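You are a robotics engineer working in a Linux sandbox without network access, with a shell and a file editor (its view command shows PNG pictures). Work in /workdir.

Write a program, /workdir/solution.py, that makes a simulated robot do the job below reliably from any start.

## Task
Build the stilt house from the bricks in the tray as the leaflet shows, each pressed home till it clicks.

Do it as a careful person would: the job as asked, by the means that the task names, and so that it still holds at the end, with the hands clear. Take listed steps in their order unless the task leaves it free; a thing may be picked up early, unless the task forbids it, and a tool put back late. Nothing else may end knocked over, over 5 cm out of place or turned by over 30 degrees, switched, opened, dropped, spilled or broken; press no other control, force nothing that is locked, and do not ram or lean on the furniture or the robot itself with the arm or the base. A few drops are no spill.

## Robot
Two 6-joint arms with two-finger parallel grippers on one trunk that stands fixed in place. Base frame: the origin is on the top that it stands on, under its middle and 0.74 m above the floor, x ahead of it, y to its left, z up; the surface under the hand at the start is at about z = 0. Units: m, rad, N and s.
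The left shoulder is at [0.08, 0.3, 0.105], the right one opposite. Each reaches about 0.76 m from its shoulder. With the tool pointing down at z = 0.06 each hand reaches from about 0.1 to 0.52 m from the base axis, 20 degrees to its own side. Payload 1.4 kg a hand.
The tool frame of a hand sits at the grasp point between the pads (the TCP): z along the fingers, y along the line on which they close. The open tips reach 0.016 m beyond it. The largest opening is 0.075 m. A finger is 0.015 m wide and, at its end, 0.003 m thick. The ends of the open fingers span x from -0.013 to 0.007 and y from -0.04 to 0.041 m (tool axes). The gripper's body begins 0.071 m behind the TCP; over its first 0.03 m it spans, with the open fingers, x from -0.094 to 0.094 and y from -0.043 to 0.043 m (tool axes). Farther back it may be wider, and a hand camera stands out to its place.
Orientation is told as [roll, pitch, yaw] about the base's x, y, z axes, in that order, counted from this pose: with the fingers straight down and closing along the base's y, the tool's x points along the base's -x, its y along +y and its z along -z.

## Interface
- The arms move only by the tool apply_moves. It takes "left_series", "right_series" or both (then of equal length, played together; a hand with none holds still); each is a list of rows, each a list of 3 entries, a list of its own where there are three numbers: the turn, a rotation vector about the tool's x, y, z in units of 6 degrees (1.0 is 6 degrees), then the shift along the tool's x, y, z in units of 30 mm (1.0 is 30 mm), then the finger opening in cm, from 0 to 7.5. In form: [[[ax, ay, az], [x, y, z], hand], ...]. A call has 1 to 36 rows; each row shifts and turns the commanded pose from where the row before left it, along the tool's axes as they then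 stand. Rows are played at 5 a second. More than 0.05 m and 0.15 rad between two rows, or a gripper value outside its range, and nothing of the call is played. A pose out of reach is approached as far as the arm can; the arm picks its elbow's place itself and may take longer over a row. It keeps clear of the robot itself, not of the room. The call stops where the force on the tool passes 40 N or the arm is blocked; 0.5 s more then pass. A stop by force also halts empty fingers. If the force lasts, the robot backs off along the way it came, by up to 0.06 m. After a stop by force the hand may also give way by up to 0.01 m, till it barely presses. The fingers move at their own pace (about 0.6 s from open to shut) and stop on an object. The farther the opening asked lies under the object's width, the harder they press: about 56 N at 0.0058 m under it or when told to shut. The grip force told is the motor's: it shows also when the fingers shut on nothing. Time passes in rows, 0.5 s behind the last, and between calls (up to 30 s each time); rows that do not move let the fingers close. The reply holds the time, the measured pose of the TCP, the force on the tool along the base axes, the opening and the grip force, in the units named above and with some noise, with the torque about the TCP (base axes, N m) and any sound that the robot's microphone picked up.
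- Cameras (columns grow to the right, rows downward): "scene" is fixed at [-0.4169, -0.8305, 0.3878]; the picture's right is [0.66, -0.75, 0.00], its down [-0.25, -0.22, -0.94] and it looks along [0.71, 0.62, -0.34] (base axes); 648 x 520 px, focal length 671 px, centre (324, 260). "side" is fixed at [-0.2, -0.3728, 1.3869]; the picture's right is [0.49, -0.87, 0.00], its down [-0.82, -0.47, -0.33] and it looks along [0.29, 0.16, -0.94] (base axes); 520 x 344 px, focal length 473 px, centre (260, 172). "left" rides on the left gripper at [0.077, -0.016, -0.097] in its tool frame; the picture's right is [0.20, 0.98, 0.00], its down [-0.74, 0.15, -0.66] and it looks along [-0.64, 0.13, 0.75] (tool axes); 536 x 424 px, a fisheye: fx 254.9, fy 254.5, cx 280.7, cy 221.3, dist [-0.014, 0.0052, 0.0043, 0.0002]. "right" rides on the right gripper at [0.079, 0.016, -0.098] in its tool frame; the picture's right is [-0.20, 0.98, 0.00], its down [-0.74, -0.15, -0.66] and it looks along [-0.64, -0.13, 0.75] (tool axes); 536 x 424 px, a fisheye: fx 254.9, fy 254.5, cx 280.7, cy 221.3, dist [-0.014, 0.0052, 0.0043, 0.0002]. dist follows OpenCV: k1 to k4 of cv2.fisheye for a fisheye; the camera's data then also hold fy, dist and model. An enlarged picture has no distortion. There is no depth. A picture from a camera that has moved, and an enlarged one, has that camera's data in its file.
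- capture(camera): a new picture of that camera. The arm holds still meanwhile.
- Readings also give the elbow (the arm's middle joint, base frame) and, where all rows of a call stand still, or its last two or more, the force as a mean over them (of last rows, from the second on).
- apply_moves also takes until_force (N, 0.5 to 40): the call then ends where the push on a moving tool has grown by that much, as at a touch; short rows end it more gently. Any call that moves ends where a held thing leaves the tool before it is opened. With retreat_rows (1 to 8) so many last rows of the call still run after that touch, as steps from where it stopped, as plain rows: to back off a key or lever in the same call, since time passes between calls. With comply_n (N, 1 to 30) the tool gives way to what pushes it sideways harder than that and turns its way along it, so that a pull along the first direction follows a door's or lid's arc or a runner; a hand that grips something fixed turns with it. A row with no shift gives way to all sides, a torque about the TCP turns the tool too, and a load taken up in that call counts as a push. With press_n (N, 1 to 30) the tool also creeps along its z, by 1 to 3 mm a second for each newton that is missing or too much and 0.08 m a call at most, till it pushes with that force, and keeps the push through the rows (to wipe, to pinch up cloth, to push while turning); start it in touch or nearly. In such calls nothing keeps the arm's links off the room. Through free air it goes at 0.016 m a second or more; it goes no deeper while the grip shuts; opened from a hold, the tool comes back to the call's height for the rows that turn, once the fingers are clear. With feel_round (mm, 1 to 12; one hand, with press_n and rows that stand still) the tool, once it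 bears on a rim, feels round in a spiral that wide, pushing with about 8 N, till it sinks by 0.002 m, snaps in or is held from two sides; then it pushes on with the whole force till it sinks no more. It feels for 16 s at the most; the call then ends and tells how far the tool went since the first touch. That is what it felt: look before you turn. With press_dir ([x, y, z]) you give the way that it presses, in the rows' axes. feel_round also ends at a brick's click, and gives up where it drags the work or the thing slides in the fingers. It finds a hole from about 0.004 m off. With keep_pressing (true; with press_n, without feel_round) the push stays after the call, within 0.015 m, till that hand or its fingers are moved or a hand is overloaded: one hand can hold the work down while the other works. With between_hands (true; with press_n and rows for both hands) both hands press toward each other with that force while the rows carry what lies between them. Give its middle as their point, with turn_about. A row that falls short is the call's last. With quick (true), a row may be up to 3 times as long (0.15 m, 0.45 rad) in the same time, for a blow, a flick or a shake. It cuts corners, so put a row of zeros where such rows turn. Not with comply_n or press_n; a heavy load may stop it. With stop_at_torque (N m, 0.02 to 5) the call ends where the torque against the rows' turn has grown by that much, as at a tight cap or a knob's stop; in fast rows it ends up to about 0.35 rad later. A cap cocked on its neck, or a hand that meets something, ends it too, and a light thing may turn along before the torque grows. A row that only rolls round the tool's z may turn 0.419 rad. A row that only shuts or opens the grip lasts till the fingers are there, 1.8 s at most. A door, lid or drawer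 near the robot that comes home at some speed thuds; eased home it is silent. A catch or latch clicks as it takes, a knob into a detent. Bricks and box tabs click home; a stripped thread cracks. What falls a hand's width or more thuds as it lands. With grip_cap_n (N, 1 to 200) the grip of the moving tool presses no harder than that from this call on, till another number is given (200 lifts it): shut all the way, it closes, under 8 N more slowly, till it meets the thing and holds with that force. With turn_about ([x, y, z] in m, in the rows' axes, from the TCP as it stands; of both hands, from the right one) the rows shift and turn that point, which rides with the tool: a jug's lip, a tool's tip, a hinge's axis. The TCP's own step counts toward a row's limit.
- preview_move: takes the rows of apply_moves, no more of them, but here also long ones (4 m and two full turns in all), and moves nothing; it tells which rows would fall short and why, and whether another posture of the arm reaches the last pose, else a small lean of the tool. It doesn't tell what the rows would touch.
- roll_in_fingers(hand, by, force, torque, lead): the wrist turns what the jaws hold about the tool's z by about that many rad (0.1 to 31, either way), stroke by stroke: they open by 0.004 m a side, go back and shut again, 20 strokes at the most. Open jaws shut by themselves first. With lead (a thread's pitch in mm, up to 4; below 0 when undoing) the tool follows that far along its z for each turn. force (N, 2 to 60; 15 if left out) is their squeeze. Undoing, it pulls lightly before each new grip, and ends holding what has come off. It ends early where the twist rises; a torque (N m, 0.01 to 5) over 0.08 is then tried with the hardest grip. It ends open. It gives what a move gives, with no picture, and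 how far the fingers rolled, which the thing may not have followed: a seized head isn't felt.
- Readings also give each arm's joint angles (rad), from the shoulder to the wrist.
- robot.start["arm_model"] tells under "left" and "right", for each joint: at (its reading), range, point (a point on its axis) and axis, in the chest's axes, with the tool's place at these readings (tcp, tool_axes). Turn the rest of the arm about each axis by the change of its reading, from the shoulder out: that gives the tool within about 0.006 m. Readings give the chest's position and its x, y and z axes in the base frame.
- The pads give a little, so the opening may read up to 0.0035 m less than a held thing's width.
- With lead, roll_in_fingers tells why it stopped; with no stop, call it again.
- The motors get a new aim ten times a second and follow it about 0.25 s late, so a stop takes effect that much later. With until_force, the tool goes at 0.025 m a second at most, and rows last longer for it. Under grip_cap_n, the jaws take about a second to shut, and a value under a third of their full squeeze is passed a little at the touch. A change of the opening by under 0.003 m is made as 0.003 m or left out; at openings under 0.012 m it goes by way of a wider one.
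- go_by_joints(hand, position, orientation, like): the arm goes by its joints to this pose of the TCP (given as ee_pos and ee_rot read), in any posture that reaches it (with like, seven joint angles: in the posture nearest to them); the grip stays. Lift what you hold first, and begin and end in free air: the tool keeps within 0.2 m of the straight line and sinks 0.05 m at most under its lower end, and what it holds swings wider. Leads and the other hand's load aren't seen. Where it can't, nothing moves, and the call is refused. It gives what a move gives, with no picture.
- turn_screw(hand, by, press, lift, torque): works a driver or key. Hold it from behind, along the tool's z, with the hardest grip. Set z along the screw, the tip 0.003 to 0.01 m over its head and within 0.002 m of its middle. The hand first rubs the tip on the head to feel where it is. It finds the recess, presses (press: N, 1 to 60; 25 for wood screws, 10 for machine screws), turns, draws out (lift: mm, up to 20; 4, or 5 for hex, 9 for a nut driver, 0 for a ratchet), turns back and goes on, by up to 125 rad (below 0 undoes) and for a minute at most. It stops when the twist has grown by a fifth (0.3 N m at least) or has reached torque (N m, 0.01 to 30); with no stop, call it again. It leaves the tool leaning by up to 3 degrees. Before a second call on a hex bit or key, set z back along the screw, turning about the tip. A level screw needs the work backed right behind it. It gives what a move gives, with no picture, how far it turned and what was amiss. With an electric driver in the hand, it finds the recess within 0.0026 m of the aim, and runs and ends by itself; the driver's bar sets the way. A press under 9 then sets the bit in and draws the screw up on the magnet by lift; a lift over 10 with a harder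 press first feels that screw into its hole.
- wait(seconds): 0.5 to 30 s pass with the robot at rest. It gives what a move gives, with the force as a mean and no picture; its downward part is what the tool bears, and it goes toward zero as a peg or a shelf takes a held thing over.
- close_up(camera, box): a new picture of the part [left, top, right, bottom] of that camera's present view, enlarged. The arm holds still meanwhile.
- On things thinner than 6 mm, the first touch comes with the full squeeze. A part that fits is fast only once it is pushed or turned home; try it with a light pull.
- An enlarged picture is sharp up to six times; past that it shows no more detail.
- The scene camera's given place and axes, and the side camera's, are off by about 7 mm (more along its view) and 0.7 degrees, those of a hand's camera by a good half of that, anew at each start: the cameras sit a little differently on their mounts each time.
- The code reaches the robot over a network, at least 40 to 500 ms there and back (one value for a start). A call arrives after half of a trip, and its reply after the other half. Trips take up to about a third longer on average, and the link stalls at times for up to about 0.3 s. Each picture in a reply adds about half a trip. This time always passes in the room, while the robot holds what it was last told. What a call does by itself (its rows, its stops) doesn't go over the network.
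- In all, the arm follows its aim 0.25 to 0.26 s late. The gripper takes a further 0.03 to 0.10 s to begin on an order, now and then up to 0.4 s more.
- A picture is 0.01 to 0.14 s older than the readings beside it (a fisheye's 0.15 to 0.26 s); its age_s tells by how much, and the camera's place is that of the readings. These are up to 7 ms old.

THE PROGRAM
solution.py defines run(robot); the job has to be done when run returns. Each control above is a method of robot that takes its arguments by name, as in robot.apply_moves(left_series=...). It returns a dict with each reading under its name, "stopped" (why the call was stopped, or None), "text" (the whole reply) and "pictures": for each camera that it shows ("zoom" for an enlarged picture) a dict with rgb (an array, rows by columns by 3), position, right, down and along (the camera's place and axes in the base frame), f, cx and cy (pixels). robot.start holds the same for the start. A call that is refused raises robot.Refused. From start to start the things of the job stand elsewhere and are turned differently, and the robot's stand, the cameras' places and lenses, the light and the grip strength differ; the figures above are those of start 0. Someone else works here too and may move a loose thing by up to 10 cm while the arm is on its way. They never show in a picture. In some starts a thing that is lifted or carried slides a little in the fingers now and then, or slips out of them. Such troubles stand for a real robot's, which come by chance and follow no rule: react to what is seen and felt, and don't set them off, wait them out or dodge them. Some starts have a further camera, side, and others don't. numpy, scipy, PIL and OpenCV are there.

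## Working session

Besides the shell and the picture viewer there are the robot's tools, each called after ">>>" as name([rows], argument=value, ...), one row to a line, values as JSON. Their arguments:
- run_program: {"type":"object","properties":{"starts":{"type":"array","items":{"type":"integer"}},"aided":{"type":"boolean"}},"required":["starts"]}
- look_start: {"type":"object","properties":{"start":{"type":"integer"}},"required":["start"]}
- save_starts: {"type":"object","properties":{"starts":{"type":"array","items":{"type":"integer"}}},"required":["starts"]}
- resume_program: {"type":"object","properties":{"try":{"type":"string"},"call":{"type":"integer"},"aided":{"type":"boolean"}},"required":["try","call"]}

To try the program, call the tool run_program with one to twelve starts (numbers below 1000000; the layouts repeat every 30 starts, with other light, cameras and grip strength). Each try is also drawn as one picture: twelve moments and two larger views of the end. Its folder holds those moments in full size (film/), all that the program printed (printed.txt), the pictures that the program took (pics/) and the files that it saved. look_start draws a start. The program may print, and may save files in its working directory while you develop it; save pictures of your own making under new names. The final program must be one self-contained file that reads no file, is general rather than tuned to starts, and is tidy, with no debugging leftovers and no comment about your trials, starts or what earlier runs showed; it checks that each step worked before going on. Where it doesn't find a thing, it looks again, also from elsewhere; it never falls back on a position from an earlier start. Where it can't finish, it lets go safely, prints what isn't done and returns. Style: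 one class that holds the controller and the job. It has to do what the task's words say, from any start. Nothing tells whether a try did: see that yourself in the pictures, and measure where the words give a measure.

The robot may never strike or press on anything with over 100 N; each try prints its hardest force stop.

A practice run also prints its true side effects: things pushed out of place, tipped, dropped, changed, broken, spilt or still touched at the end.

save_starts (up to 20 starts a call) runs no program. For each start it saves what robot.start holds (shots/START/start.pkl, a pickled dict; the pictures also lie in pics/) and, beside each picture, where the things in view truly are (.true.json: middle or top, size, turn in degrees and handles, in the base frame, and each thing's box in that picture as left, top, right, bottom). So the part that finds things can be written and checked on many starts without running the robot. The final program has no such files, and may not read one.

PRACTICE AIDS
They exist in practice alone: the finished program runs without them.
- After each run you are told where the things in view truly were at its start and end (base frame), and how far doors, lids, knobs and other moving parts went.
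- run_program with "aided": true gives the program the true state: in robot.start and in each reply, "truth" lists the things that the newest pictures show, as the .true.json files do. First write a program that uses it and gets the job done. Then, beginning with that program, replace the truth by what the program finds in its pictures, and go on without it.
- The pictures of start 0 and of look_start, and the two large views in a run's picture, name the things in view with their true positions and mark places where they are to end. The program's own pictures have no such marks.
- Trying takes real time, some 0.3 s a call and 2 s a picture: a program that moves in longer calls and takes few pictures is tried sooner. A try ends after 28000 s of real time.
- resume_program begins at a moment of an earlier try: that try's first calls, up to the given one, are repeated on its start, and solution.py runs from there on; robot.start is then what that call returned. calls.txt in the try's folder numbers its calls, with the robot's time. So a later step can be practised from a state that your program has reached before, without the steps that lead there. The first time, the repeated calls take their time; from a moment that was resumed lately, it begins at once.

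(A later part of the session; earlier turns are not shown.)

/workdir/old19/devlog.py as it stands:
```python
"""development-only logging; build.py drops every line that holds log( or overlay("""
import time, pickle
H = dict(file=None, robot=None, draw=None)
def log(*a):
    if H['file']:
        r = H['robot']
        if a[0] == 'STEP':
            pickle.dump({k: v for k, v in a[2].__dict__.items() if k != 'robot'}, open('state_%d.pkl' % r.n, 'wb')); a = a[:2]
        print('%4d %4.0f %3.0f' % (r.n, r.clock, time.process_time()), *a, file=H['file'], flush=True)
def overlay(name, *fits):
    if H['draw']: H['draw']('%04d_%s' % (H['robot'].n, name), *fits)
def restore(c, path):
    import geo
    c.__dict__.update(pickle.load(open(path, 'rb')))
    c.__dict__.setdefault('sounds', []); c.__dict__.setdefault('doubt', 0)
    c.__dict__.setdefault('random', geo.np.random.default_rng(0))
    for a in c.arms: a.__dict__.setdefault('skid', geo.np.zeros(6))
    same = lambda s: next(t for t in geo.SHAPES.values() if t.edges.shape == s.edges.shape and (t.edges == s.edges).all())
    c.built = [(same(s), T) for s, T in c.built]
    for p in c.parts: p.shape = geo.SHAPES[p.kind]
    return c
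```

```bash
cd /workdir && awk '$1>=500 && $1<=592' runs/044_start247/log.txt | cut -c1-150 | sed 's/  */ /g'
```

```text
 500 831 60 measure 0.45 off [7.28 7.86 2.5 3.6 0.19 2.82] level -2.0 F10 house [-1.89 -0.11 0.39 -0.1 ]
 502 834 60 measure 0.50 off [-8.36 3.45 -2.79 -0.84 0.25 4.71] level -0.0 F11 house [-1.32 -0.77 -0.44 -0.67]
 504 837 60 measure 0.49 off [ 0.21 -12.05 6.42 -4.09 -0.34 5.4 ] level 0.7 F11 house [-3.76 -6.39 0.43 0.23]
 506 840 60 measure 0.50 off [ 2.67 -0.9 5.85 -6.36 -0.03 16.63] level 12.1 F-3 house [ 0.22 -0.04 -0.33 0.57]
 508 843 60 measure 0.50 off [-1.97 0.9 -0.97 -0.92 0.3 4.77] level 0.2 F10 house [-0.32 -0.43 0.26 -0.82]
 510 846 61 measure 0.48 off [ 1.85 1.95 11.47 -9.66 -0.65 5.68] level 1.1 F10 house [-9.64 -8.76 -0.2 0.34]
 512 849 61 measure 0.48 off [ 7.63 12.23 11.01 -10.78 0.07 16.99] level 12.1 F-3 house [ 0.3 0.34 -0.12 0.48]
 514 852 62 measure 0.48 off [ -2.17 -11.41 2.89 -0.5 -0.89 5.55] level 0.8 F6 house [ 0.31 -0.47 0.14 -0.78]
 516 855 62 measure 0.49 off [ 0.13 -5.31 2.04 -1.22 -0.83 17.17] level 12.6 F-2 house [0.15 0.45 0.04 0.73]
 518 858 62 measure 0.49 off [-2.34 2.81 -4.47 -0.91 0.23 4.62] level 0.0 F12 house [ 3.59 -0.48 -0.17 -0.87]
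 520 861 62 measure 0.38 off [ 1.23 -7.58 23.64 2.73 -0.19 5.31] level 0.7 F6 house [-22.01 2.39 -0.91 0.34]
 522 864 62 measure 0.38 off [ 6.22 -0.01 21.7 1.49 0.31 17.88] level 13.2 F-2 house [1.01 0.38 0.18 0.59]
 524 867 63 measure 0.36 off [ 0.08 5.59 -2.74 -0.73 0.2 4.19] level -0.4 F12 house [-1.16 -0.62 -0.24 -0.72]
 526 870 63 measure 0.36 off [-0.79 -7.45 -2.75 -1.01 0.27 4.62] level -0.0 F6 house [-4.13 -3.26 0.17 -0.2 ]
 528 874 63 measure 0.36 off [ -3.9 -14.43 -3.07 -0.99 0.26 4.75] level -0.1 F5 house [ 3.39 -2.48 -0.08 0.3 ]
 530 876 64 caught
 532 879 64 measure 0.36 off [ -4.93 -15.33 -3.07 -1.04 0.29 4.83] level -0.0 F1 house [-1.27 0.11 0.81 -0.03]
 533 882 64 push 6 None [2.2, 0.1, 11.0] [0.05, 0.04, 0.0] tilt [-0.03 -1.96 -2.01 -0.22 1.16 -1.75]
 534 884 64 push 12 None [0.4, 0.0, 16.9] [0.03, -0.07, -0.03] tilt [-1.91 -2.05 -2.01 -0.37 0.98 -1.34]
 535 886 64 push 18 click [-0.8, -0.4, 22.5] [0.06, -0.2, 0.02] tilt [-4. 1.75 -1.98 -0.46 0.93 1.36]
 536 888 64 push 0 None [-2.3, -0.3, -1.5] [-0.03, 0.04, 0.01] tilt [-0.22 1.93 0.01 0.08 0.6 0.74]
 539 891 64 glance 0.36 [ 5.19 0.53 -1.82 0.49]
 539 891 64 inspect 0.49 [-6.5 -6.81 -2.61 0.35 -0.13 -0.39]
 539 891 65 SET red 1 -0.4
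 539 891 65 STEP 12
 539 891 65 PLAN red ('red', 'right', 'direct', array([422.84, -68. ]), np.float64(2.0), 'lean 0')
 542 894 65 rows 0.60 0.37 361 363
 542 894 65 locate 0.60 [-0.03 -0.02 -0.99 -3.83 1.32 -0.72]
 544 897 65 locate 0.57 [ 0.07 -0.11 -2.18 -0.86 0.34 -0.79]
 545 900 65 rehearse [-6.81 3.34 2.26 0.48 0.47 2.53]
 546 903 65 rehearse [ 2.02 0.89 2.15 -1.23 -0.55 -1.49]
 547 906 65 rehearse [ 0.55 3.83 -6.75 0.24 0.59 1.47]
 548 909 65 at grip [ 2.12 -10.37 -2.43 -3.47 -0.23 -0.38]
 549 912 65 at grip [ 0.06 -2.67 -4.2 -0.72 0.18 0.33]
 550 914 65 width 62.8 of 63.6 56.9
 553 920 65 held 0.42 [ 0.33 -2.51 -1.96 0.67 -0.53 -0.89]
 553 920 66 measure 0.41 off [-3.79 -5.5 6.53 24.61 0.04 28.4 ] level 23.7 F1 house [ -3.38 -16. 1.25 -0.65]
 554 923 66 rehearse [ 1.72 7.39 -2.12 6.85 -0.77 -14.05]
 555 926 66 rehearse [ 2.19 0.61 -2.14 6.15 -1.48 -14. ]
 556 929 66 rehearse [ 1.08 2.48 -4.13 6.02 -0.52 -13.76]
 557 929 66 measure 0.49 off [ 1.68 -3.78 -1.17 7.05 0.97 22.95] level 18.3 F12 house [ 5.28 -1.07 -0.83 -0.13]
 559 932 66 measure 0.49 off [ 6.71 20.64 1.08 9.62 1.41 22.51] level 17.5 F21 house [ 0.59 0.17 -0.3 -0.33]
 561 934 66 measure 0.50 off [ 5.33 10.32 0.63 10.62 1.28 33.23] level 28.4 F-2 house [0.49 0.5 0.08 0.85]
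 563 936 66 held 0.41 [ 0.44 -4.56 -0.64 0.66 -0.52 -0.86]
 563 936 66 measure 0.53 off [ 7.19 10.93 0.63 16.65 0.4 55.05] level 50.2 F-2 house [-3.07 0.34 1.59 -0.05]
 564 940 66 rehearse [ 2.87 -0.77 -7.44 4.67 -0.08 -13.58]
 565 942 66 rehearse [ 3.45 -1.71 -1.47 4.99 -0.08 -13.4 ]
 566 945 66 rehearse [ 2.47 3.11 -3.43 5.27 -0.31 -13.59]
 567 945 67 measure 0.49 off [ 1.8 -1.53 2.96 6.46 2.1 22.81] level 18.2 F14 house [ 1.69 -0.92 -1.68 -0.47]
 569 948 67 measure 0.49 off [ 6.73 26.56 6. 8.06 0.5 22.31] level 17.2 F20 house [ 0.61 0.44 0.26 -0.11]
 571 951 67 measure 0.50 off [ 7.95 10.57 5.14 9.12 1.03 31.98] level 27.1 F-2 house [ 0.18 0.16 -0.29 0.71]
 573 953 67 held 0.41 [ 0.39 -9.28 -0.72 0.69 -0.52 -0.9 ]
 573 953 67 measure 0.52 off [ 9.61 13.52 8.03 16.38 0.06 54.14] level 49.2 F-1 house [-3.5 0.38 1.58 -0.15]
 574 956 67 rehearse [ 3.63 1.79 -4.31 5.3 -1.14 -13.51]
 575 959 67 rehearse [ 3.66 1.8 -4.31 5.05 -1.34 -13.51]
 576 962 67 rehearse [ 3.63 -2.11 -3.34 5.04 -0.68 -13.3 ]
 577 962 67 measure 0.49 off [ 1.88 2.87 -0.23 6.06 2.22 22.75] level 18.2 F14 house [ 3.58 -1.02 -1.69 -0.58]
 579 965 68 measure 0.49 off [ 5.57 29.2 2.91 8.22 1.51 22.06] level 17.0 F20 house [-0.7 0.47 0.27 0.18]
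 581 967 68 measure 0.50 off [ 5.66 10.7 2.18 10.7 1.46 32.93] level 28.1 F-2 house [ 0.75 0.11 -0.12 0.5 ]
 583 969 68 held 0.43 [ 0.59 -15.36 -0.48 0.74 -0.52 -0.97]
 583 969 68 measure 0.53 off [ 7.04 11.6 2.49 17.76 0.54 56.1 ] level 51.2 F-2 house [-4.16 0.49 1.49 -0.02]
 584 972 68 rehearse [ 1.68 1.17 -1.74 5.19 -1.14 -13.46]
 585 975 68 rehearse [ 3.58 3.19 -1.73 6.32 -1.37 -13.42]
 586 978 68 rehearse [ 1.6 1.16 -1.74 5.08 -0.84 -13.36]
 587 978 68 measure 0.49 off [ 1.85 -2.07 -2.02 6.13 2.37 22.83] level 18.3 F14 house [ 2.76 -1.03 -1.34 -0.6 ]
 589 981 69 measure 0.49 off [ 5.44 21.5 3.17 9.93 0.82 22.2 ] level 17.2 F20 house [ 0.92 0.22 -0.19 -0.04]
 591 984 69 measure 0.50 off [ 5.33 6.28 3.81 10.86 0.33 31.12] level 26.4 F-2 house [ 0.4 0.33 -0.02 0.62]
 592 986 69 TROUBLE the red part doesn't go in None None
```

```bash
cd /workdir && awk '$1>=541' runs/044_start264/log.txt | grep -v sides | cut -c1-330 | sed 's/  */ /g; s/np.float64//g; s/array//g' | grep -v "blob \(red\|blue\|yellow\|grey\|black\)"
```

```text
 541 825 96 PLAN beige ('beige', 'right', ([ 464.73, -473.76]), ([ 653.67, -295.94]), (6.5), 'lean 44')
 544 832 97 rows 0.36 0.31 734 739
 544 832 97 locate 0.36 [ 1.19 0.41 -0.43 0.23 -0.1 -0.27]
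 546 835 97 locate 0.37 [ 1.96 0.97 5.54 0.69 2.17 -0.23]
 547 838 97 rehearse [ 3.46 -4.82 -5.18 0.66 -0.01 2.22]
 548 840 97 rehearse [ 8.23 5.29 -6.78 4.53 -2.34 3.02]
 549 843 97 rehearse [-9.11 -3.24 2.5 -2.91 0.79 -3.6 ]
 550 846 97 at grip [-4.86 -0.29 -1.3 3.49 -0.12 3.37]
 551 848 97 at grip [-0.82 1.87 -5.91 0.72 0.48 0.51]
 552 850 97 width 46.4 of 47.6 59.0
 555 856 98 rows 0.28 0.26 642 481
 555 856 98 held 0.28 [-1.21 11.09 -4.13 -6.25 0.13 6.41]
 558 863 98 PLAN beige ('beige', 'right', 'direct', ([ 464.73, -473.76]), (5.5), 'lean 0')
 561 865 98 blob white [ 529. -454. 27.] size 0.40 spread -0.002 ('0.41', (1.0), ([0.55, 0.55]))
 562 865 99 rows 0.16 0.16 784 730
 562 865 99 TROUBLE the beige part isn't where it was None None
 566 871 101 rows 0.44 0.31 2727 2757
 566 871 101 house 0.44 [ 1.96 4.51 -2.34 -0.42 -0.02 -0.18]
 569 876 101 blob beige [ 455. -479. 8.] size 0.86 spread 0.009 ('0.20', (1.0), ([1. , 0.69]))
 570 876 102 blob white [ 498. -435. 27.] size 1.43 spread 0.023 ('0.44', (1.0), ([1. , 0.88]))
 572 881 102 PLAN beige None
 581 889 104 blob white [372. 400. 27.] size 0.39 spread -0.002 ('0.19', (1.0), ([1. , 0.19]))
 608 932 109 blob beige [ 458. -479. 8.] size 0.87 spread 0.010 ('0.23', (1.0), ([1. , 0.83]))
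 609 932 109 blob white [ 515. -438. 27.] size 1.22 spread 0.062 ('0.45', (1.0), ([1. , 0.67]))
 612 938 110 blob beige [ 452. -474. 8.] size 0.70 spread 0.006 ('0.19', (1.0), ([1. , 0.66]))
 615 942 111 blob white [ 84. -110. 27.] size 0.71 spread 0.003 ('0.45', (1.0), ([1. , 0.69]))
 621 948 113 blob beige [ 454. -477. 8.] size 0.81 spread 0.002 ('0.21', (-0.0), ([1. , 0.69]))
 624 953 114 blob beige [ 457. -482. 8.] size 0.72 spread 0.004 ('0.18', (1.0), ([1. , 0.68]))
 625 953 115 blob white [ 579. -467. 27.] size 0.50 spread -0.003 ('0.23', (1.0), ([0.44, 0.24]))
 630 960 116 blob beige [ 476. -477. 8.] size 0.63 spread -0.008 ('0.22', (1.0), ([0.89, 0.7 ]))
 634 964 118 blob beige [ 477. -471. 8.] size 0.37 spread -0.017 ('0.28', (1.0), ([0.46, 0.67]))
 637 968 119 blob beige [509. -28. 8.] size 0.31 spread 0.016 ('0.18', (0.0), ([0.2, 0. ]))
 641 980 120 parts [('red', 325, 4, 0.47, 1), ('blue', 343, 72, 0.61, 1), ('yellow', 400, 28, 0.54, 1), ('yellow', 203, 8, 0.6, 1), ('red', 525, -207, 0.58, 1), ('black', 581, -415, 0.47, 1), ('white', 502, -437, 0.45, 1), ('white', 85, -114, 0.45, 1), ('grey', 530, -317, 0.46, 1)]
 644 986 122 rows 0.42 0.29 2701 2728
 644 986 122 house 0.42 [ 1.22 4.16 1.77 -0.33 0.33 -0.2 ]
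 645 986 122 PLAN beige None
 646 992 122 END
```

```bash
cd /workdir && cat sh.py; python3 sh.py 044_start247 @0518 @0520 @0539 @0557 && cp v/a.jpg v/b.jpg; python3 sh.py 044_start264 560 562 569 608; awk '$1>=480 && $1<=500' runs/044_start247/log.txt | cut -c1-150 | sed 's/  */ /g'; sed -n 135,220p body.py
```

```text
"""sh.py run n1 n2 ... : recorded pictures (numbers) or overlay files (names) side by side -> v/a.jpg"""
from rec import *; import sys,glob
run=sys.argv[1]; start,calls=load(run); ims=[]
for a in sys.argv[2:]:
    if a.isdigit():
        im=gam(pic(calls,int(a))['rgb'],.65); im=cv2.resize(im,(int(500*im.shape[1]/im.shape[0]),500)); cv2.putText(im,a,(4,20),0,.7,(0,255,255),2)
    else: im=cv2.imread(glob.glob(f'/workdir/runs/{run}/*{a[1:]}_*.jpg')[0])
    ims.append(im)
rows=[[]]
for im in ims:
    if sum(i.shape[1] for i in rows[-1])+im.shape[1]>1650: rows.append([])
    rows[-1].append(im)
rows=[np.hstack(r) for r in rows]; W=max(r.shape[1] for r in rows)
cv2.imwrite('/workdir/v/a.jpg',np.vstack([np.pad(r,((0,0),(0,W-r.shape[1]),(0,0))) for r in rows]))
 480 787 58 glance 0.43 [ 4.37 0.81 -1.05 0.15]
 480 787 58 inspect 0.51 [ 6.12 -0.91 -1.91 0.11 -0.04 -0.31]
 480 787 58 SET yellow 1 -0.3
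 480 787 58 STEP 11
 480 787 58 PLAN red ('red', 'right', 'direct', array([ 430.12, -379.85]), np.float64(2.4), 'lean 0')
 484 798 58 blob black [ 567. -417. 8.] size 0.33 spread -0.010 ('0.18', np.float64(1.0), array([0.76, 0.15]))
 485 798 58 blob white [ 509. -370. 27.] size 0.37 spread 0.027 ('0.33', np.float64(1.0), array([1., 0.]))
 486 798 59 rows 0.49 0.30 381 380
 486 798 59 locate 0.49 [ 0.59 -0.63 -8.65 -4.2 0.27 -1.42]
 488 802 59 locate 0.47 [ 0.62 -0.68 0.93 0.35 0.1 -0.16]
 489 805 59 rehearse [ 4.4 -3.84 1.81 -0.26 -2.38 0.91]
 490 808 59 rehearse [-7.81 4.85 -1.02 0.26 2.09 -1.21]
 491 810 59 rehearse [-4.66 1.31 1.29 -0.25 0.58 -0.45]
 492 813 59 at grip [-3.29 3. -1.73 0.05 0.34 0.22]
 493 815 59 width 62.8 of 63.6 57.1
 496 824 59 held 0.46 [ 0.98 6.8 -3.49 -0.92 -0.59 -1.06]
 496 824 59 measure 0.47 off [ 5.54 5.83 -3.44 6.61 -0.09 23.69] level 19.0 F0 house [-1.56 1.04 1.03 0.72]
 497 827 59 rehearse [-0.69 -0.08 4.5 -0.18 0.47 0.04]
 498 827 60 measure 0.49 off [-1.5 1.01 -1.67 0.48 0.98 9.26] level 4.7 F2 house [-2.03 0.08 0.25 -0.28]
 500 831 60 measure 0.45 off [7.28 7.86 2.5 3.6 0.19 2.82] level -2.0 F10 house [-1.89 -0.11 0.39 -0.1 ]
        picture = self.robot.close_up(camera=arm.name, box=box.tolist())["pictures"]["zoom"]
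        return self.view_of(arm, picture)

    def view_of(self, arm, picture):
        q = backward(arm.side, read_camera(picture) @ inverse(arm.told_mount))
        tool = true_tool(arm.side, q, arm.errors)
        return NS(picture=picture, q=q, tool=tool, camera=tool @ arm.mount @ nudge(arm.errors[10:16]),
                  hand=[(solid, tool) for solid in finger_solids(arm.width)])

    def fit(self, view, pieces, guess, spread, reach, turns=(0,), others=(), centre=None, radius=None, depths=(0,)):
        """Find a model of (shape, pose) pieces within reach of a guessed pose, turned by one of turns."""
        edges = model_edges(pieces)
        if centre is None:
            middle = (edges[:, :3].min(0) + edges[:, :3].max(0)) / 2
            centre, radius = apply(guess, middle), norm(edges[:, :3] - middle).max() + 0.003
        ray = view.camera[:3, 3] - centre
        sharp = view.picture["f"] / norm(ray)

        def seen(patch, T):
            return seen_edges(patch, edges, T, view.hand + list(others) + placed(pieces, T))

        patch = make_patch(view, centre, radius + reach, min(2000, 180 / (radius + reach), 1.5 * sharp))
        found = []
        for turn in turns:
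            T = guess @ pose(rz(turn))
            e = seen(patch, T)
            found += [(*slide(patch, e, shift(*ray * depth) @ T, reach), e) for depth in depths if len(e) > 20]
        if reach > 0.02:
            again = [on_plane(T, view.camera[:3, 3], guess[2, 3]) for _, T, _ in sorted(found, key=lambda a: -a[0])[:8]]
            found = [(*slide(patch, e, T, reach), e) for T in again for e in [seen(patch, T)] if len(e) > 20]
        fits = []
        for _, T, e in sorted(found, key=lambda a: -a[0])[:3]:
            prior = guess @ pose(rz(heading(inverse(guess) @ T))) if len(turns) > 3 else guess
            fits.append((refine([(patch, e)], T, prior, spread), prior))
        if not fits:
            return NS(T=guess, score=0, count=0)
        best, prior = max(fits, key=lambda f: f[0].score)
        patch = make_patch(view, apply(best.T @ inverse(guess), centre), radius, min(3500, 300 / radius, 1.5 * sharp))
        e = seen(patch, best.T)
        if len(e) < 20:
            return NS(T=guess, score=0, count=0)
        best = refine([(patch, e)], best.T, prior, spread)
        best.patch, best.edges = patch, e
        return best

    def best_row(self, view, pieces, fit, spread, others):
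        """The best of a fit and those that are a row of studs aside from it, which look much alike."""
        axes = PITCH * (fit.T @ pieces[0][1])[:3, :2].T
        aside = max((self.fit(view, pieces, shift(*step) @ fit.T, spread, 0.002, others=others) for step in (*axes, *-axes)),
                    key=lambda other: other.score)
        log('   rows %.2f %.2f' % (fit.score, aside.score), fit.count, aside.count)
        return aside if aside.score > 1.08 * fit.score and aside.count > 0.8 * fit.count else fit

    def find_mount(self, arm):
        """Find where the camera truly sits from how it sees the fingers."""
        sights = []
        for opening in (0.04, 0.075):
            self.grip(arm, opening)
            self.play(arm, [arm.command])
            view = self.look(arm, apply(self.tool(arm), (0, 0, -0.005)), 0.06)
            patch = make_patch(NS(picture=view.picture, camera=arm.told_mount), (0, 0, 0), 0.06, 3000)
            sights.append((patch, seen_edges(patch, finger_edges(arm.width), EYE, [])))
        ray = arm.told_mount[:3, 3] / norm(arm.told_mount[:3, 3])
        starts = sorted((slide(*sight, shift(*ray * depth), 0.014) for sight in sights
                         for depth in np.linspace(-0.012, 0.012, 13)), key=lambda a: -a[0])
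        fit = max((refine(sights, T, EYE, [0.007] * 3 + [0.005] * 3) for _, T in starts[:5]), key=lambda f: f.score)
        arm.mount = inverse(fit.T) @ arm.told_mount
        log('mount %.2f' % fit.score, gap(arm.told_mount, arm.mount) * 1e3)
        return fit.score

    def calibrate(self, arm, base, loose):
        """Fit the arm's errors, and the base plate's pose, to all sightings of that plate."""
        def plate(x):
            return base @ pose(rz(x[22]), (x[23], x[24], 0))

        def misses(x):
            mount, out = arm.mount @ nudge(x[10:16]), []
            for q, X in arm.sightings:
                miss = gap(plate(x), true_tool(arm.side, q, x) @ mount @ X)
                miss = miss / np.repeat((0.012, 0.003), 3) / norm(X[:3, 3])
                out.append(miss / (1 + (miss / 3) ** 2) ** 0.35)
            return np.r_[np.ravel(out), (x[:22] - ERROR_GUESS) / ERROR_SPREAD, x[22:] / (5 * loose, loose, loose)]

        x = least_squares(misses, np.r_[arm.errors, 0, 0, 0], x_scale=0.01, ftol=1e-4).x
        arm.errors, arm.stand = x[:22], stand(arm.side, x)
        return plate(x)
```

View /workdir/v/b.jpg

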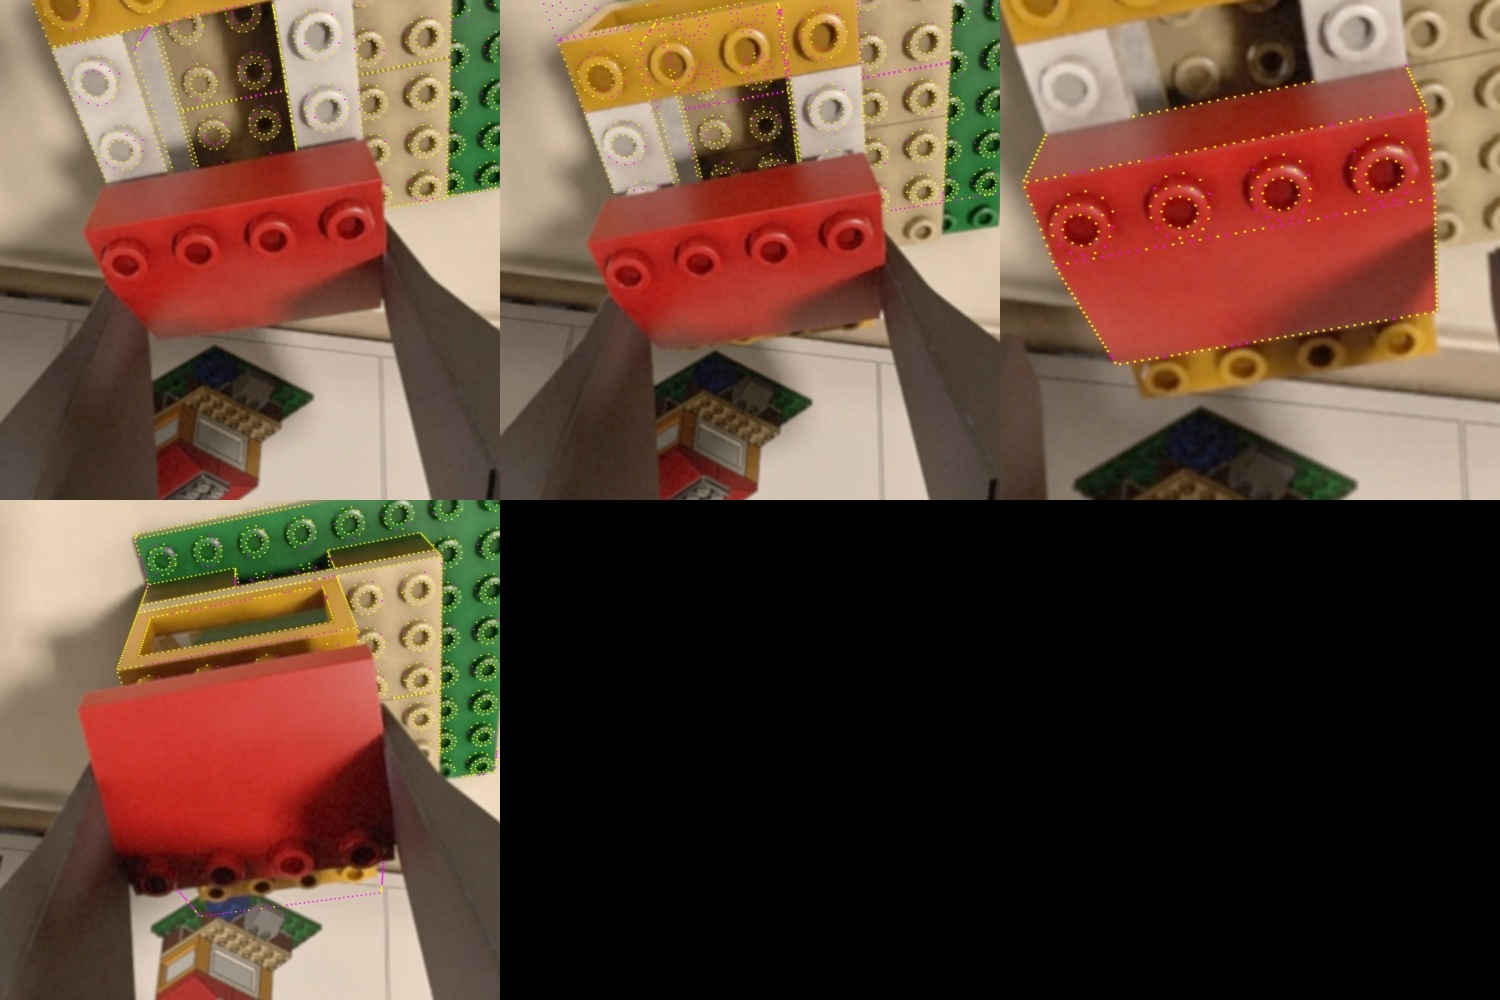

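View /workdir/v/a.jpg

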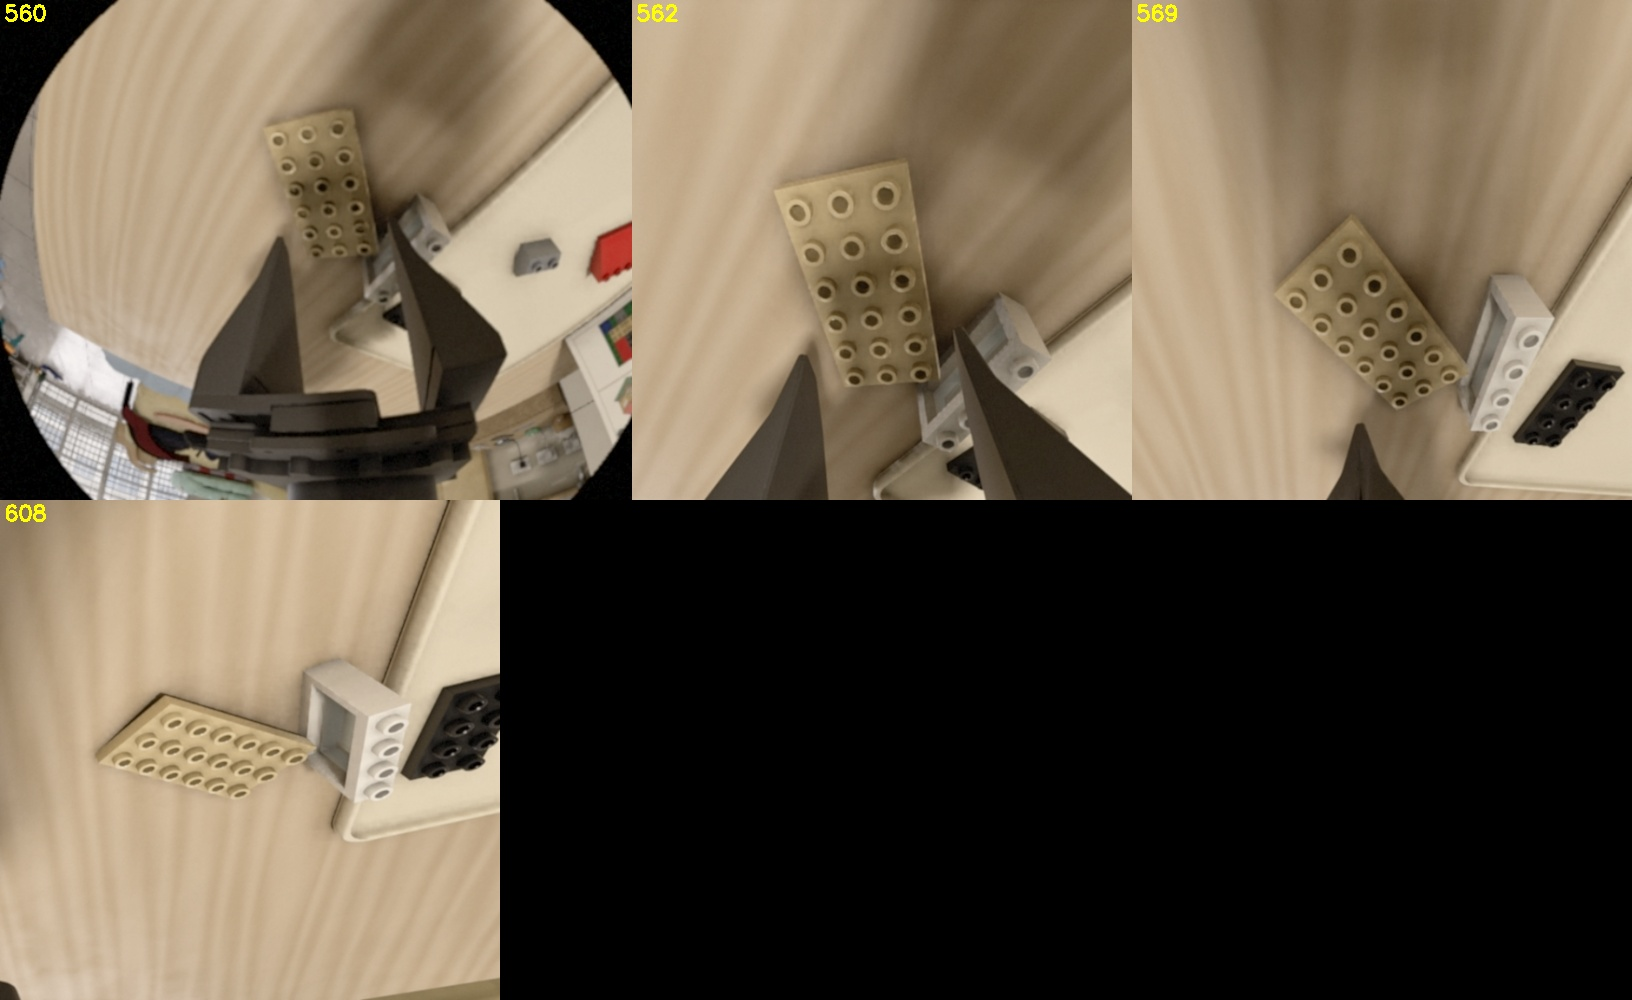

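```bash
cd /workdir && grep " parts " runs/044_start264/log.txt | cut -c1-420 | sed "s/'//g"; awk '$1<541' runs/044_start264/log.txt | grep "blob white" | sed 's/  */ /g; s/np.float64//g; s/array//g' | grep -- "-4[0-9][0-9]\." ; echo; for r in 244 251; do grep -h "TROUBLE\|PLAN" runs/044_start$r/log.txt | grep -B1 -A1 TROUBLE | cut -c1-200 | sed 's/  */ /g; s/np.float64//; s/array//g'; done; awk '/STEP 13/,/SET black/' runs/044_start257/log.txt | tail -32 | cut -c1-140 | sed 's/  */ /g'
```

```text
 108  151  21 parts [(red, 325, 3, 0.47, 1), (blue, 343, 71, 0.61, 1), (yellow, 399, 28, 0.54, 1), (beige, 249, 82, 0.45, 1), (yellow, 203, 7, 0.59, 1), (brown, 289, -50, 0.65, 1), (white, 85, -114, 0.44, 1), (red, 579, -239, 0.47, 1), (white, 485, -431, 0.39, 1)]
 175  238  34 parts [(red, 325, 4, 0.46, 1), (blue, 342, 72, 0.61, 1), (yellow, 399, 29, 0.53, 1), (beige, 248, 82, 0.45, 1), (yellow, 203, 8, 0.59, 1), (black, 583, -415, 0.49, 1), (brown, 540, -308, 0.45, 1), (white, 85, -113, 0.44, 1), (red, 578, -241, 0.43, 1), (brown, 614, -187, 0.43, 1), (white, 486, -431, 0.4, 1), (grey, 658, -381, 0.5, 1)]
 275  382  47 parts [(red, 324, 4, 0.46, 1), (blue, 342, 72, 0.62, 1), (yellow, 399, 29, 0.54, 1), (beige, 248, 84, 0.42, 1), (yellow, 204, 8, 0.59, 1), (black, 582, -418, 0.47, 1), (white, 85, -113, 0.44, 1), (red, 579, -241, 0.44, 1), (white, 485, -431, 0.4, 1)]
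 311  446  55 parts [(red, 324, 4, 0.46, 1), (blue, 342, 72, 0.62, 1), (yellow, 399, 29, 0.54, 1), (beige, 248, 84, 0.42, 1), (yellow, 204, 8, 0.59, 1), (black, 582, -418, 0.47, 1), (white, 85, -113, 0.44, 1), (red, 579, -241, 0.44, 1), (white, 485, -431, 0.4, 1), (brown, 772, -405, 0.48, 1), (grey, 655, -374, 0.45, 1), (beige, 677, -292, 0.39, 1)]
 447  660  78 parts [(red, 325, 3, 0.46, 1), (blue, 342, 72, 0.61, 1), (yellow, 399, 29, 0.54, 1), (yellow, 204, 8, 0.59, 1), (black, 582, -415, 0.48, 1), (white, 85, -114, 0.44, 1), (red, 579, -241, 0.45, 1), (white, 485, -431, 0.41, 1), (grey, 658, -380, 0.49, 1)]
 481  723  85 parts [(red, 325, 3, 0.46, 1), (blue, 342, 72, 0.61, 1), (yellow, 399, 29, 0.54, 1), (yellow, 204, 8, 0.59, 1), (black, 582, -415, 0.48, 1), (white, 85, -114, 0.44, 1), (red, 579, -241, 0.45, 1), (white, 485, -431, 0.41, 1), (grey, 658, -380, 0.49, 1), (beige, 677, -292, 0.39, 1)]
 641  980 120 parts [(red, 325, 4, 0.47, 1), (blue, 343, 72, 0.61, 1), (yellow, 400, 28, 0.54, 1), (yellow, 203, 8, 0.6, 1), (red, 525, -207, 0.58, 1), (black, 581, -415, 0.47, 1), (white, 502, -437, 0.45, 1), (white, 85, -114, 0.45, 1), (grey, 530, -317, 0.46, 1)]
 106 146 21 blob white [ 479. -427. 27.] size 0.60 spread 0.028 ('0.39', (1.0), ([1. , 0.95]))
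 171 235 33 blob white [ 480. -427. 27.] size 0.60 spread 0.028 ('0.40', (1.0), ([1. , 0.94]))
 175 238 34 blob white [ 579. -463. 27.] size 0.63 spread 0.002 ('0.10', (1.0), ([0.98, 0.39]))
 272 378 47 blob white [ 480. -426. 27.] size 0.61 spread 0.028 ('0.40', (1.0), ([1. , 0.95]))
 275 382 47 blob white [ 580. -463. 27.] size 0.69 spread 0.007 ('0.09', (1.0), ([0.96, 0.44]))
 443 657 77 blob white [ 479. -427. 27.] size 0.60 spread 0.029 ('0.41', (1.0), ([1. , 0.95]))
 447 660 78 blob white [ 586. -457. 27.] size 0.86 spread 0.024 ('0.50', (1.0), ([0.04, 0.81]))

 389 605 47 PLAN yellow ('yellow', 'right', 'direct', ([257.61, -83.08]), (4.1), 'lean 0')
 443 703 51 TROUBLE the house isn't where it was None None
 450 714 55 TROUBLE the house can't be found None None
 457 725 59 TROUBLE the house can't be found None None
 464 737 63 TROUBLE the house can't be found None None
 471 748 68 TROUBLE the house can't be found None None
 478 759 72 TROUBLE the house can't be found None None
 485 770 76 TROUBLE the house can't be found None None
 492 782 80 TROUBLE the house can't be found None None
 509 811 86 PLAN yellow ('yellow', 'right', 'direct', ([ 286.83, -241.32]), (6.0), 'lean 14')
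 281 514 39 PLAN beige ('beige', 'right', 'direct', ([309.15, 103.63]), (5.0), 'lean 0')
 300 562 40 TROUBLE the fingers don't get down round a part None None
 310 579 43 PLAN beige ('beige', 'right', 'direct', ([319.32, 105.81]), (5.4), 'lean 0')
--
 456 876 58 PLAN yellow ('yellow', 'right', ([299.03, 8.07]), ([323.07, -10.33]), (1.8), 'lean 90')
 459 883 58 TROUBLE the yellow part isn't where it was None None
 470 900 62 PLAN yellow ('yellow', 'right', 'direct', ([332.97, 25.67]), (2.9), 'lean 14')
 649 1328 66 push 0 None [1.7, -0.3, 0.3] [-0.07, 0.06, -0.05] tilt [ 8.97 2.97 -2.26 0.7 -0.49 1.51]
 650 1328 66 rows 0.42 0.29 325 381
 650 1328 66 held 0.42 [ -0.37 -86.63 -1.51 2.47 -1. 1.84]
 650 1328 66 measure 0.53 off [ 7.53 21.73 0.58 0.35 0.15 0.23] level -4.9 F0 house [-1.23 0.37 -0.19 1.13]
 653 1332 66 glance 0.51 [ 2.18 0.07 -0.74 -0.14]
 653 1332 66 inspect 0.45 [-1.2 8.55 0.07 -0.81 0.04 -1.47]
 653 1332 66 tips [ 0. 32. 100.5] 0.013 3.481622480878215
 656 1339 67 glance 0.51 [ 4.35 0.75 0.95 -1. ]
 658 1345 67 push 6 None [0.7, 0.6, 11.1] [-0.02, 0.01, 0.0] tilt [-4.43 1.62 0.32 -0.04 0.62 0.25]
 659 1348 67 push 12 None [0.3, -0.7, 17.5] [0.05, 0.07, 0.03] tilt [-6.36 1.78 -2.69 -0.28 1.87 0.76]
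 660 1350 67 push 18 None [1.5, -0.4, 22.4] [0.01, 0.1, 0.03] tilt [-8.37 1.93 -2.71 -0.34 1.59 1.55]
 661 1353 67 push 24 None [-0.1, 0.5, 28.1] [-0.03, 0.07, 0.04] tilt [-10.72 10.78 -0.6 0.82 1.64 3.83]
 662 1355 67 push 24 None [0.5, -0.4, 28.9] [0.02, 0.07, -0.1] tilt [-10.82 10.85 16.4 0.59 2.47 3.73]
 663 1358 67 push 24 None [-0.1, 0.6, 27.1] [-0.02, 0.07, 0.12] tilt [-10.45 12.83 -24.57 1.11 1.19 4.42]
 664 1360 67 push 24 None [1.0, 0.9, 29.3] [0.0, 0.08, 0.01] tilt [-8.78 10.69 -0.59 -1.91 3.97 3.42]
 665 1363 67 push 24 None [-0.8, -1.4, 27.3] [0.02, 0.0, 0.0] tilt [-14.14 17.99 -6.49 2.19 -0.72 4.09]
 666 1366 67 push 24 None [-1.4, 0.0, 26.6] [0.0, -0.06, 0.0] tilt [-12.13 19.7 -0.46 2.54 3.67 4.56]
 667 1368 67 push 24 None [2.4, 0.8, 29.2] [0.05, 0.25, 0.01] tilt [-8.4 1. -6.72 -2.12 -0.14 3.19]
 668 1371 67 push 24 None [-1.5, -0.3, 26.7] [0.06, 0.1, -0.01] tilt [-10.7 10.88 -4.6 0.78 2.07 4.03]
 669 1373 67 push 29 None [-0.2, -0.5, 30.0] [0.07, 0.1, 0.01] tilt [-12.2 17.81 -4.49 0.96 1.84 6.3 ]
 670 1376 67 push 29 None [1.2, 1.4, 31.8] [0.01, 0.09, -0.11] tilt [-13.38 17.85 15.51 0.52 2.42 6.7 ]
 671 1378 67 push 29 None [0.2, -0.5, 31.5] [0.09, 0.11, 0.16] tilt [-13.97 18.12 -29.49 1.05 1.73 6.5 ]
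 672 1381 67 push 29 None [2.0, 1.0, 32.7] [0.02, 0.18, 0.02] tilt [-12.41 15.85 -2.53 -1.79 4.03 6.4 ]
 673 1384 67 push 29 None [-1.2, -1.9, 30.5] [0.06, 0.04, 0.05] tilt [-14.97 20. -7.45 3.43 -0.3 6.6 ]
 674 1386 67 push 29 None [-2.8, 0.8, 30.7] [-0.12, -0.15, 0.04] tilt [-16.52 27.81 -2.31 3.94 4.11 6.64]
 675 1389 67 push 29 None [3.6, -0.5, 32.6] [0.1, 0.2, 0.0] tilt [-10.8 8.99 -7.63 -2.2 -0.19 6.35]
 676 1391 67 push 29 None [-0.5, -2.1, 30.0] [0.11, 0.08, 0.0] tilt [-12.52 13.02 -7.57 0.82 2.67 6.43]
 677 1394 67 push 33 None [0.1, 0.5, 34.9] [0.06, 0.12, 0.04] tilt [-13.3 16. -7.52 0.76 2.52 6.71]
 678 1396 67 push 0 None [3.4, 1.1, 4.5] [-0.03, 0.05, 0.05] tilt [-4.65 -1.21 -2.72 0.7 0.85 -0.93]
 680 1398 67 glance 0.51 [-6.99 0.71 1.23 -0.06]
 680 1398 67 inspect 0.51 [ 3.77 4.78 0.91 -0.06 -0.27 -0.77]
 680 1398 67 SET black 0 -0.8
```

```bash
cd /workdir && grep -n "^def " geo.py | tr '\n' ' ' | cut -c1-2500; echo; awk '/^def slide/,/^def usable/' geo.py | head -110
```

```text
16:def rx(a): 21:def ry(a): 26:def rz(a): 31:def rotation(vector): 35:def rotvec(R): 43:def pose(R=EYE[:3, :3], p=(0, 0, 0)): 49:def shift(x=0.0, y=0.0, z=0.0): 53:def inverse(T): 57:def apply(T, points): 61:def nudge(x): 66:def gap(A, B): 72:def heading(T): 76:def levelled(T): 80:def upright(T): 84:def norm(v): 96:def planes_of(corners): 100:def line_points(a, b, step=0.0015): 106:def rests_of(corners, centre, turns): 120:def straight_edges(lines): 124:def round_edges(centres, z, radius, count, bright=0): 130:def grid_points(nx, ny): 134:def ring(points): 138:def make_shape(nx, ny, height, slope=0, window=False): 196:def solid(corners): 200:def box(xs, ys, zs): 204:def drum(x, y, radius, zs): 218:def lowest(shape, T): 222:def centred(shape, T): 227:def alike(shape, T): 232:def settled(shape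, T): 238:def finger_edges(width): 249:def finger_solids(width, grow=0.001): 259:def hand_points(side): 272:def outline_points(shape): 277:def moved_balls(T, balls): 281:def clearance(balls, solids, enough=0.02): 303:def hidden(shape, T, points): 326:def moved_edges(T, edges): 333:def project(picture, points): 346:def sample(image, pixels): 351:def make_patch(view, centre, radius, scale): 371:def seen_edges(patch, edges, T, solids): 382:def edge_pixels(patch, edges, T): 392:def saturate(contrast): 396:def find_edges(patch, pixels, normals, signed, reach): 413:def refine(sights, T, prior, spread, reaches=(5, 4, 3, 2, 2)): 442:def responses(patch, margin): 458:def slide(patch, edges, T, reach): 476:def tones_of(rgb): 482:def cover(view, solids): 494:def usable(view, solids=()): 504:def on_level(view, pixels, z): 514:def colour_names(view, free): 530:def blobs(mask, least): 539:def greens(view, solids=()): 544:def green_patches(view): 556:def fit_outline(view, shape, outline, guess): 569:def find_tray(views, inside): 

def slide(patch, edges, T, reach):
    """Shift a model across the patch to where its edges fit best: the score and the pose."""
    margin = int(reach * patch.scale / 2)
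    maps = responses(patch, margin)
    edges = edges[::max(1, len(edges) // 400)]
    pixels, normals, signed = edge_pixels(patch, edges, T)
    bins = np.round(np.arctan2(normals[:, 1], normals[:, 0]) * 8 / np.pi).astype(int)
    bins = np.where(signed, bins % 16, 16 + bins % 8)
    cells = np.clip(np.round(pixels / 2 - 0.25), 0, len(patch.valid) // 2 - 1).astype(int)
    total = np.zeros((2 * margin + 1,) * 2, np.float32)
    for k, (x, y) in zip(bins, cells):
        total += maps[k, y:y + 2 * margin + 1, x:x + 2 * margin + 1]
    row, column = np.unravel_index(total.argmax(), total.shape)
    depth = apply(inverse(patch.camera) @ T, edges[:, :3].mean(0))[2]
    step = patch.camera[:3, :2] @ (np.array([column, row]) - margin) * 2 * depth / patch.lens["f"]
    return total.max() / len(edges), shift(*step) @ T


def tones_of(rgb):
    """Lightness, redness and yellowness, on a log scale."""
    r, g, b = np.moveaxis(np.log(rgb + 20.0), -1, 0)
    return np.stack([np.log(rgb.mean(-1) + 20), 1.2 * (r - g), 0.7 * (r + g) - 1.4 * b], -1).astype(np.float32)


def cover(view, solids):
    """The pixels of a view that these (shape, pose) fill."""
    mask = np.zeros(view.picture["rgb"].shape[:2], np.uint8)
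    for shape, T in solids:
        corners = apply(inverse(view.camera) @ T, shape.corners)
        corners = corners[corners[:, 2] > 0]
        if len(corners) > 2:
            pixels = np.clip(project(view.picture, corners), -5000, 5000)
            cv2.fillConvexPoly(mask, cv2.convexHull(pixels.round().astype(np.int32)), 1)
    return mask


def usable(view, solids=()):
```

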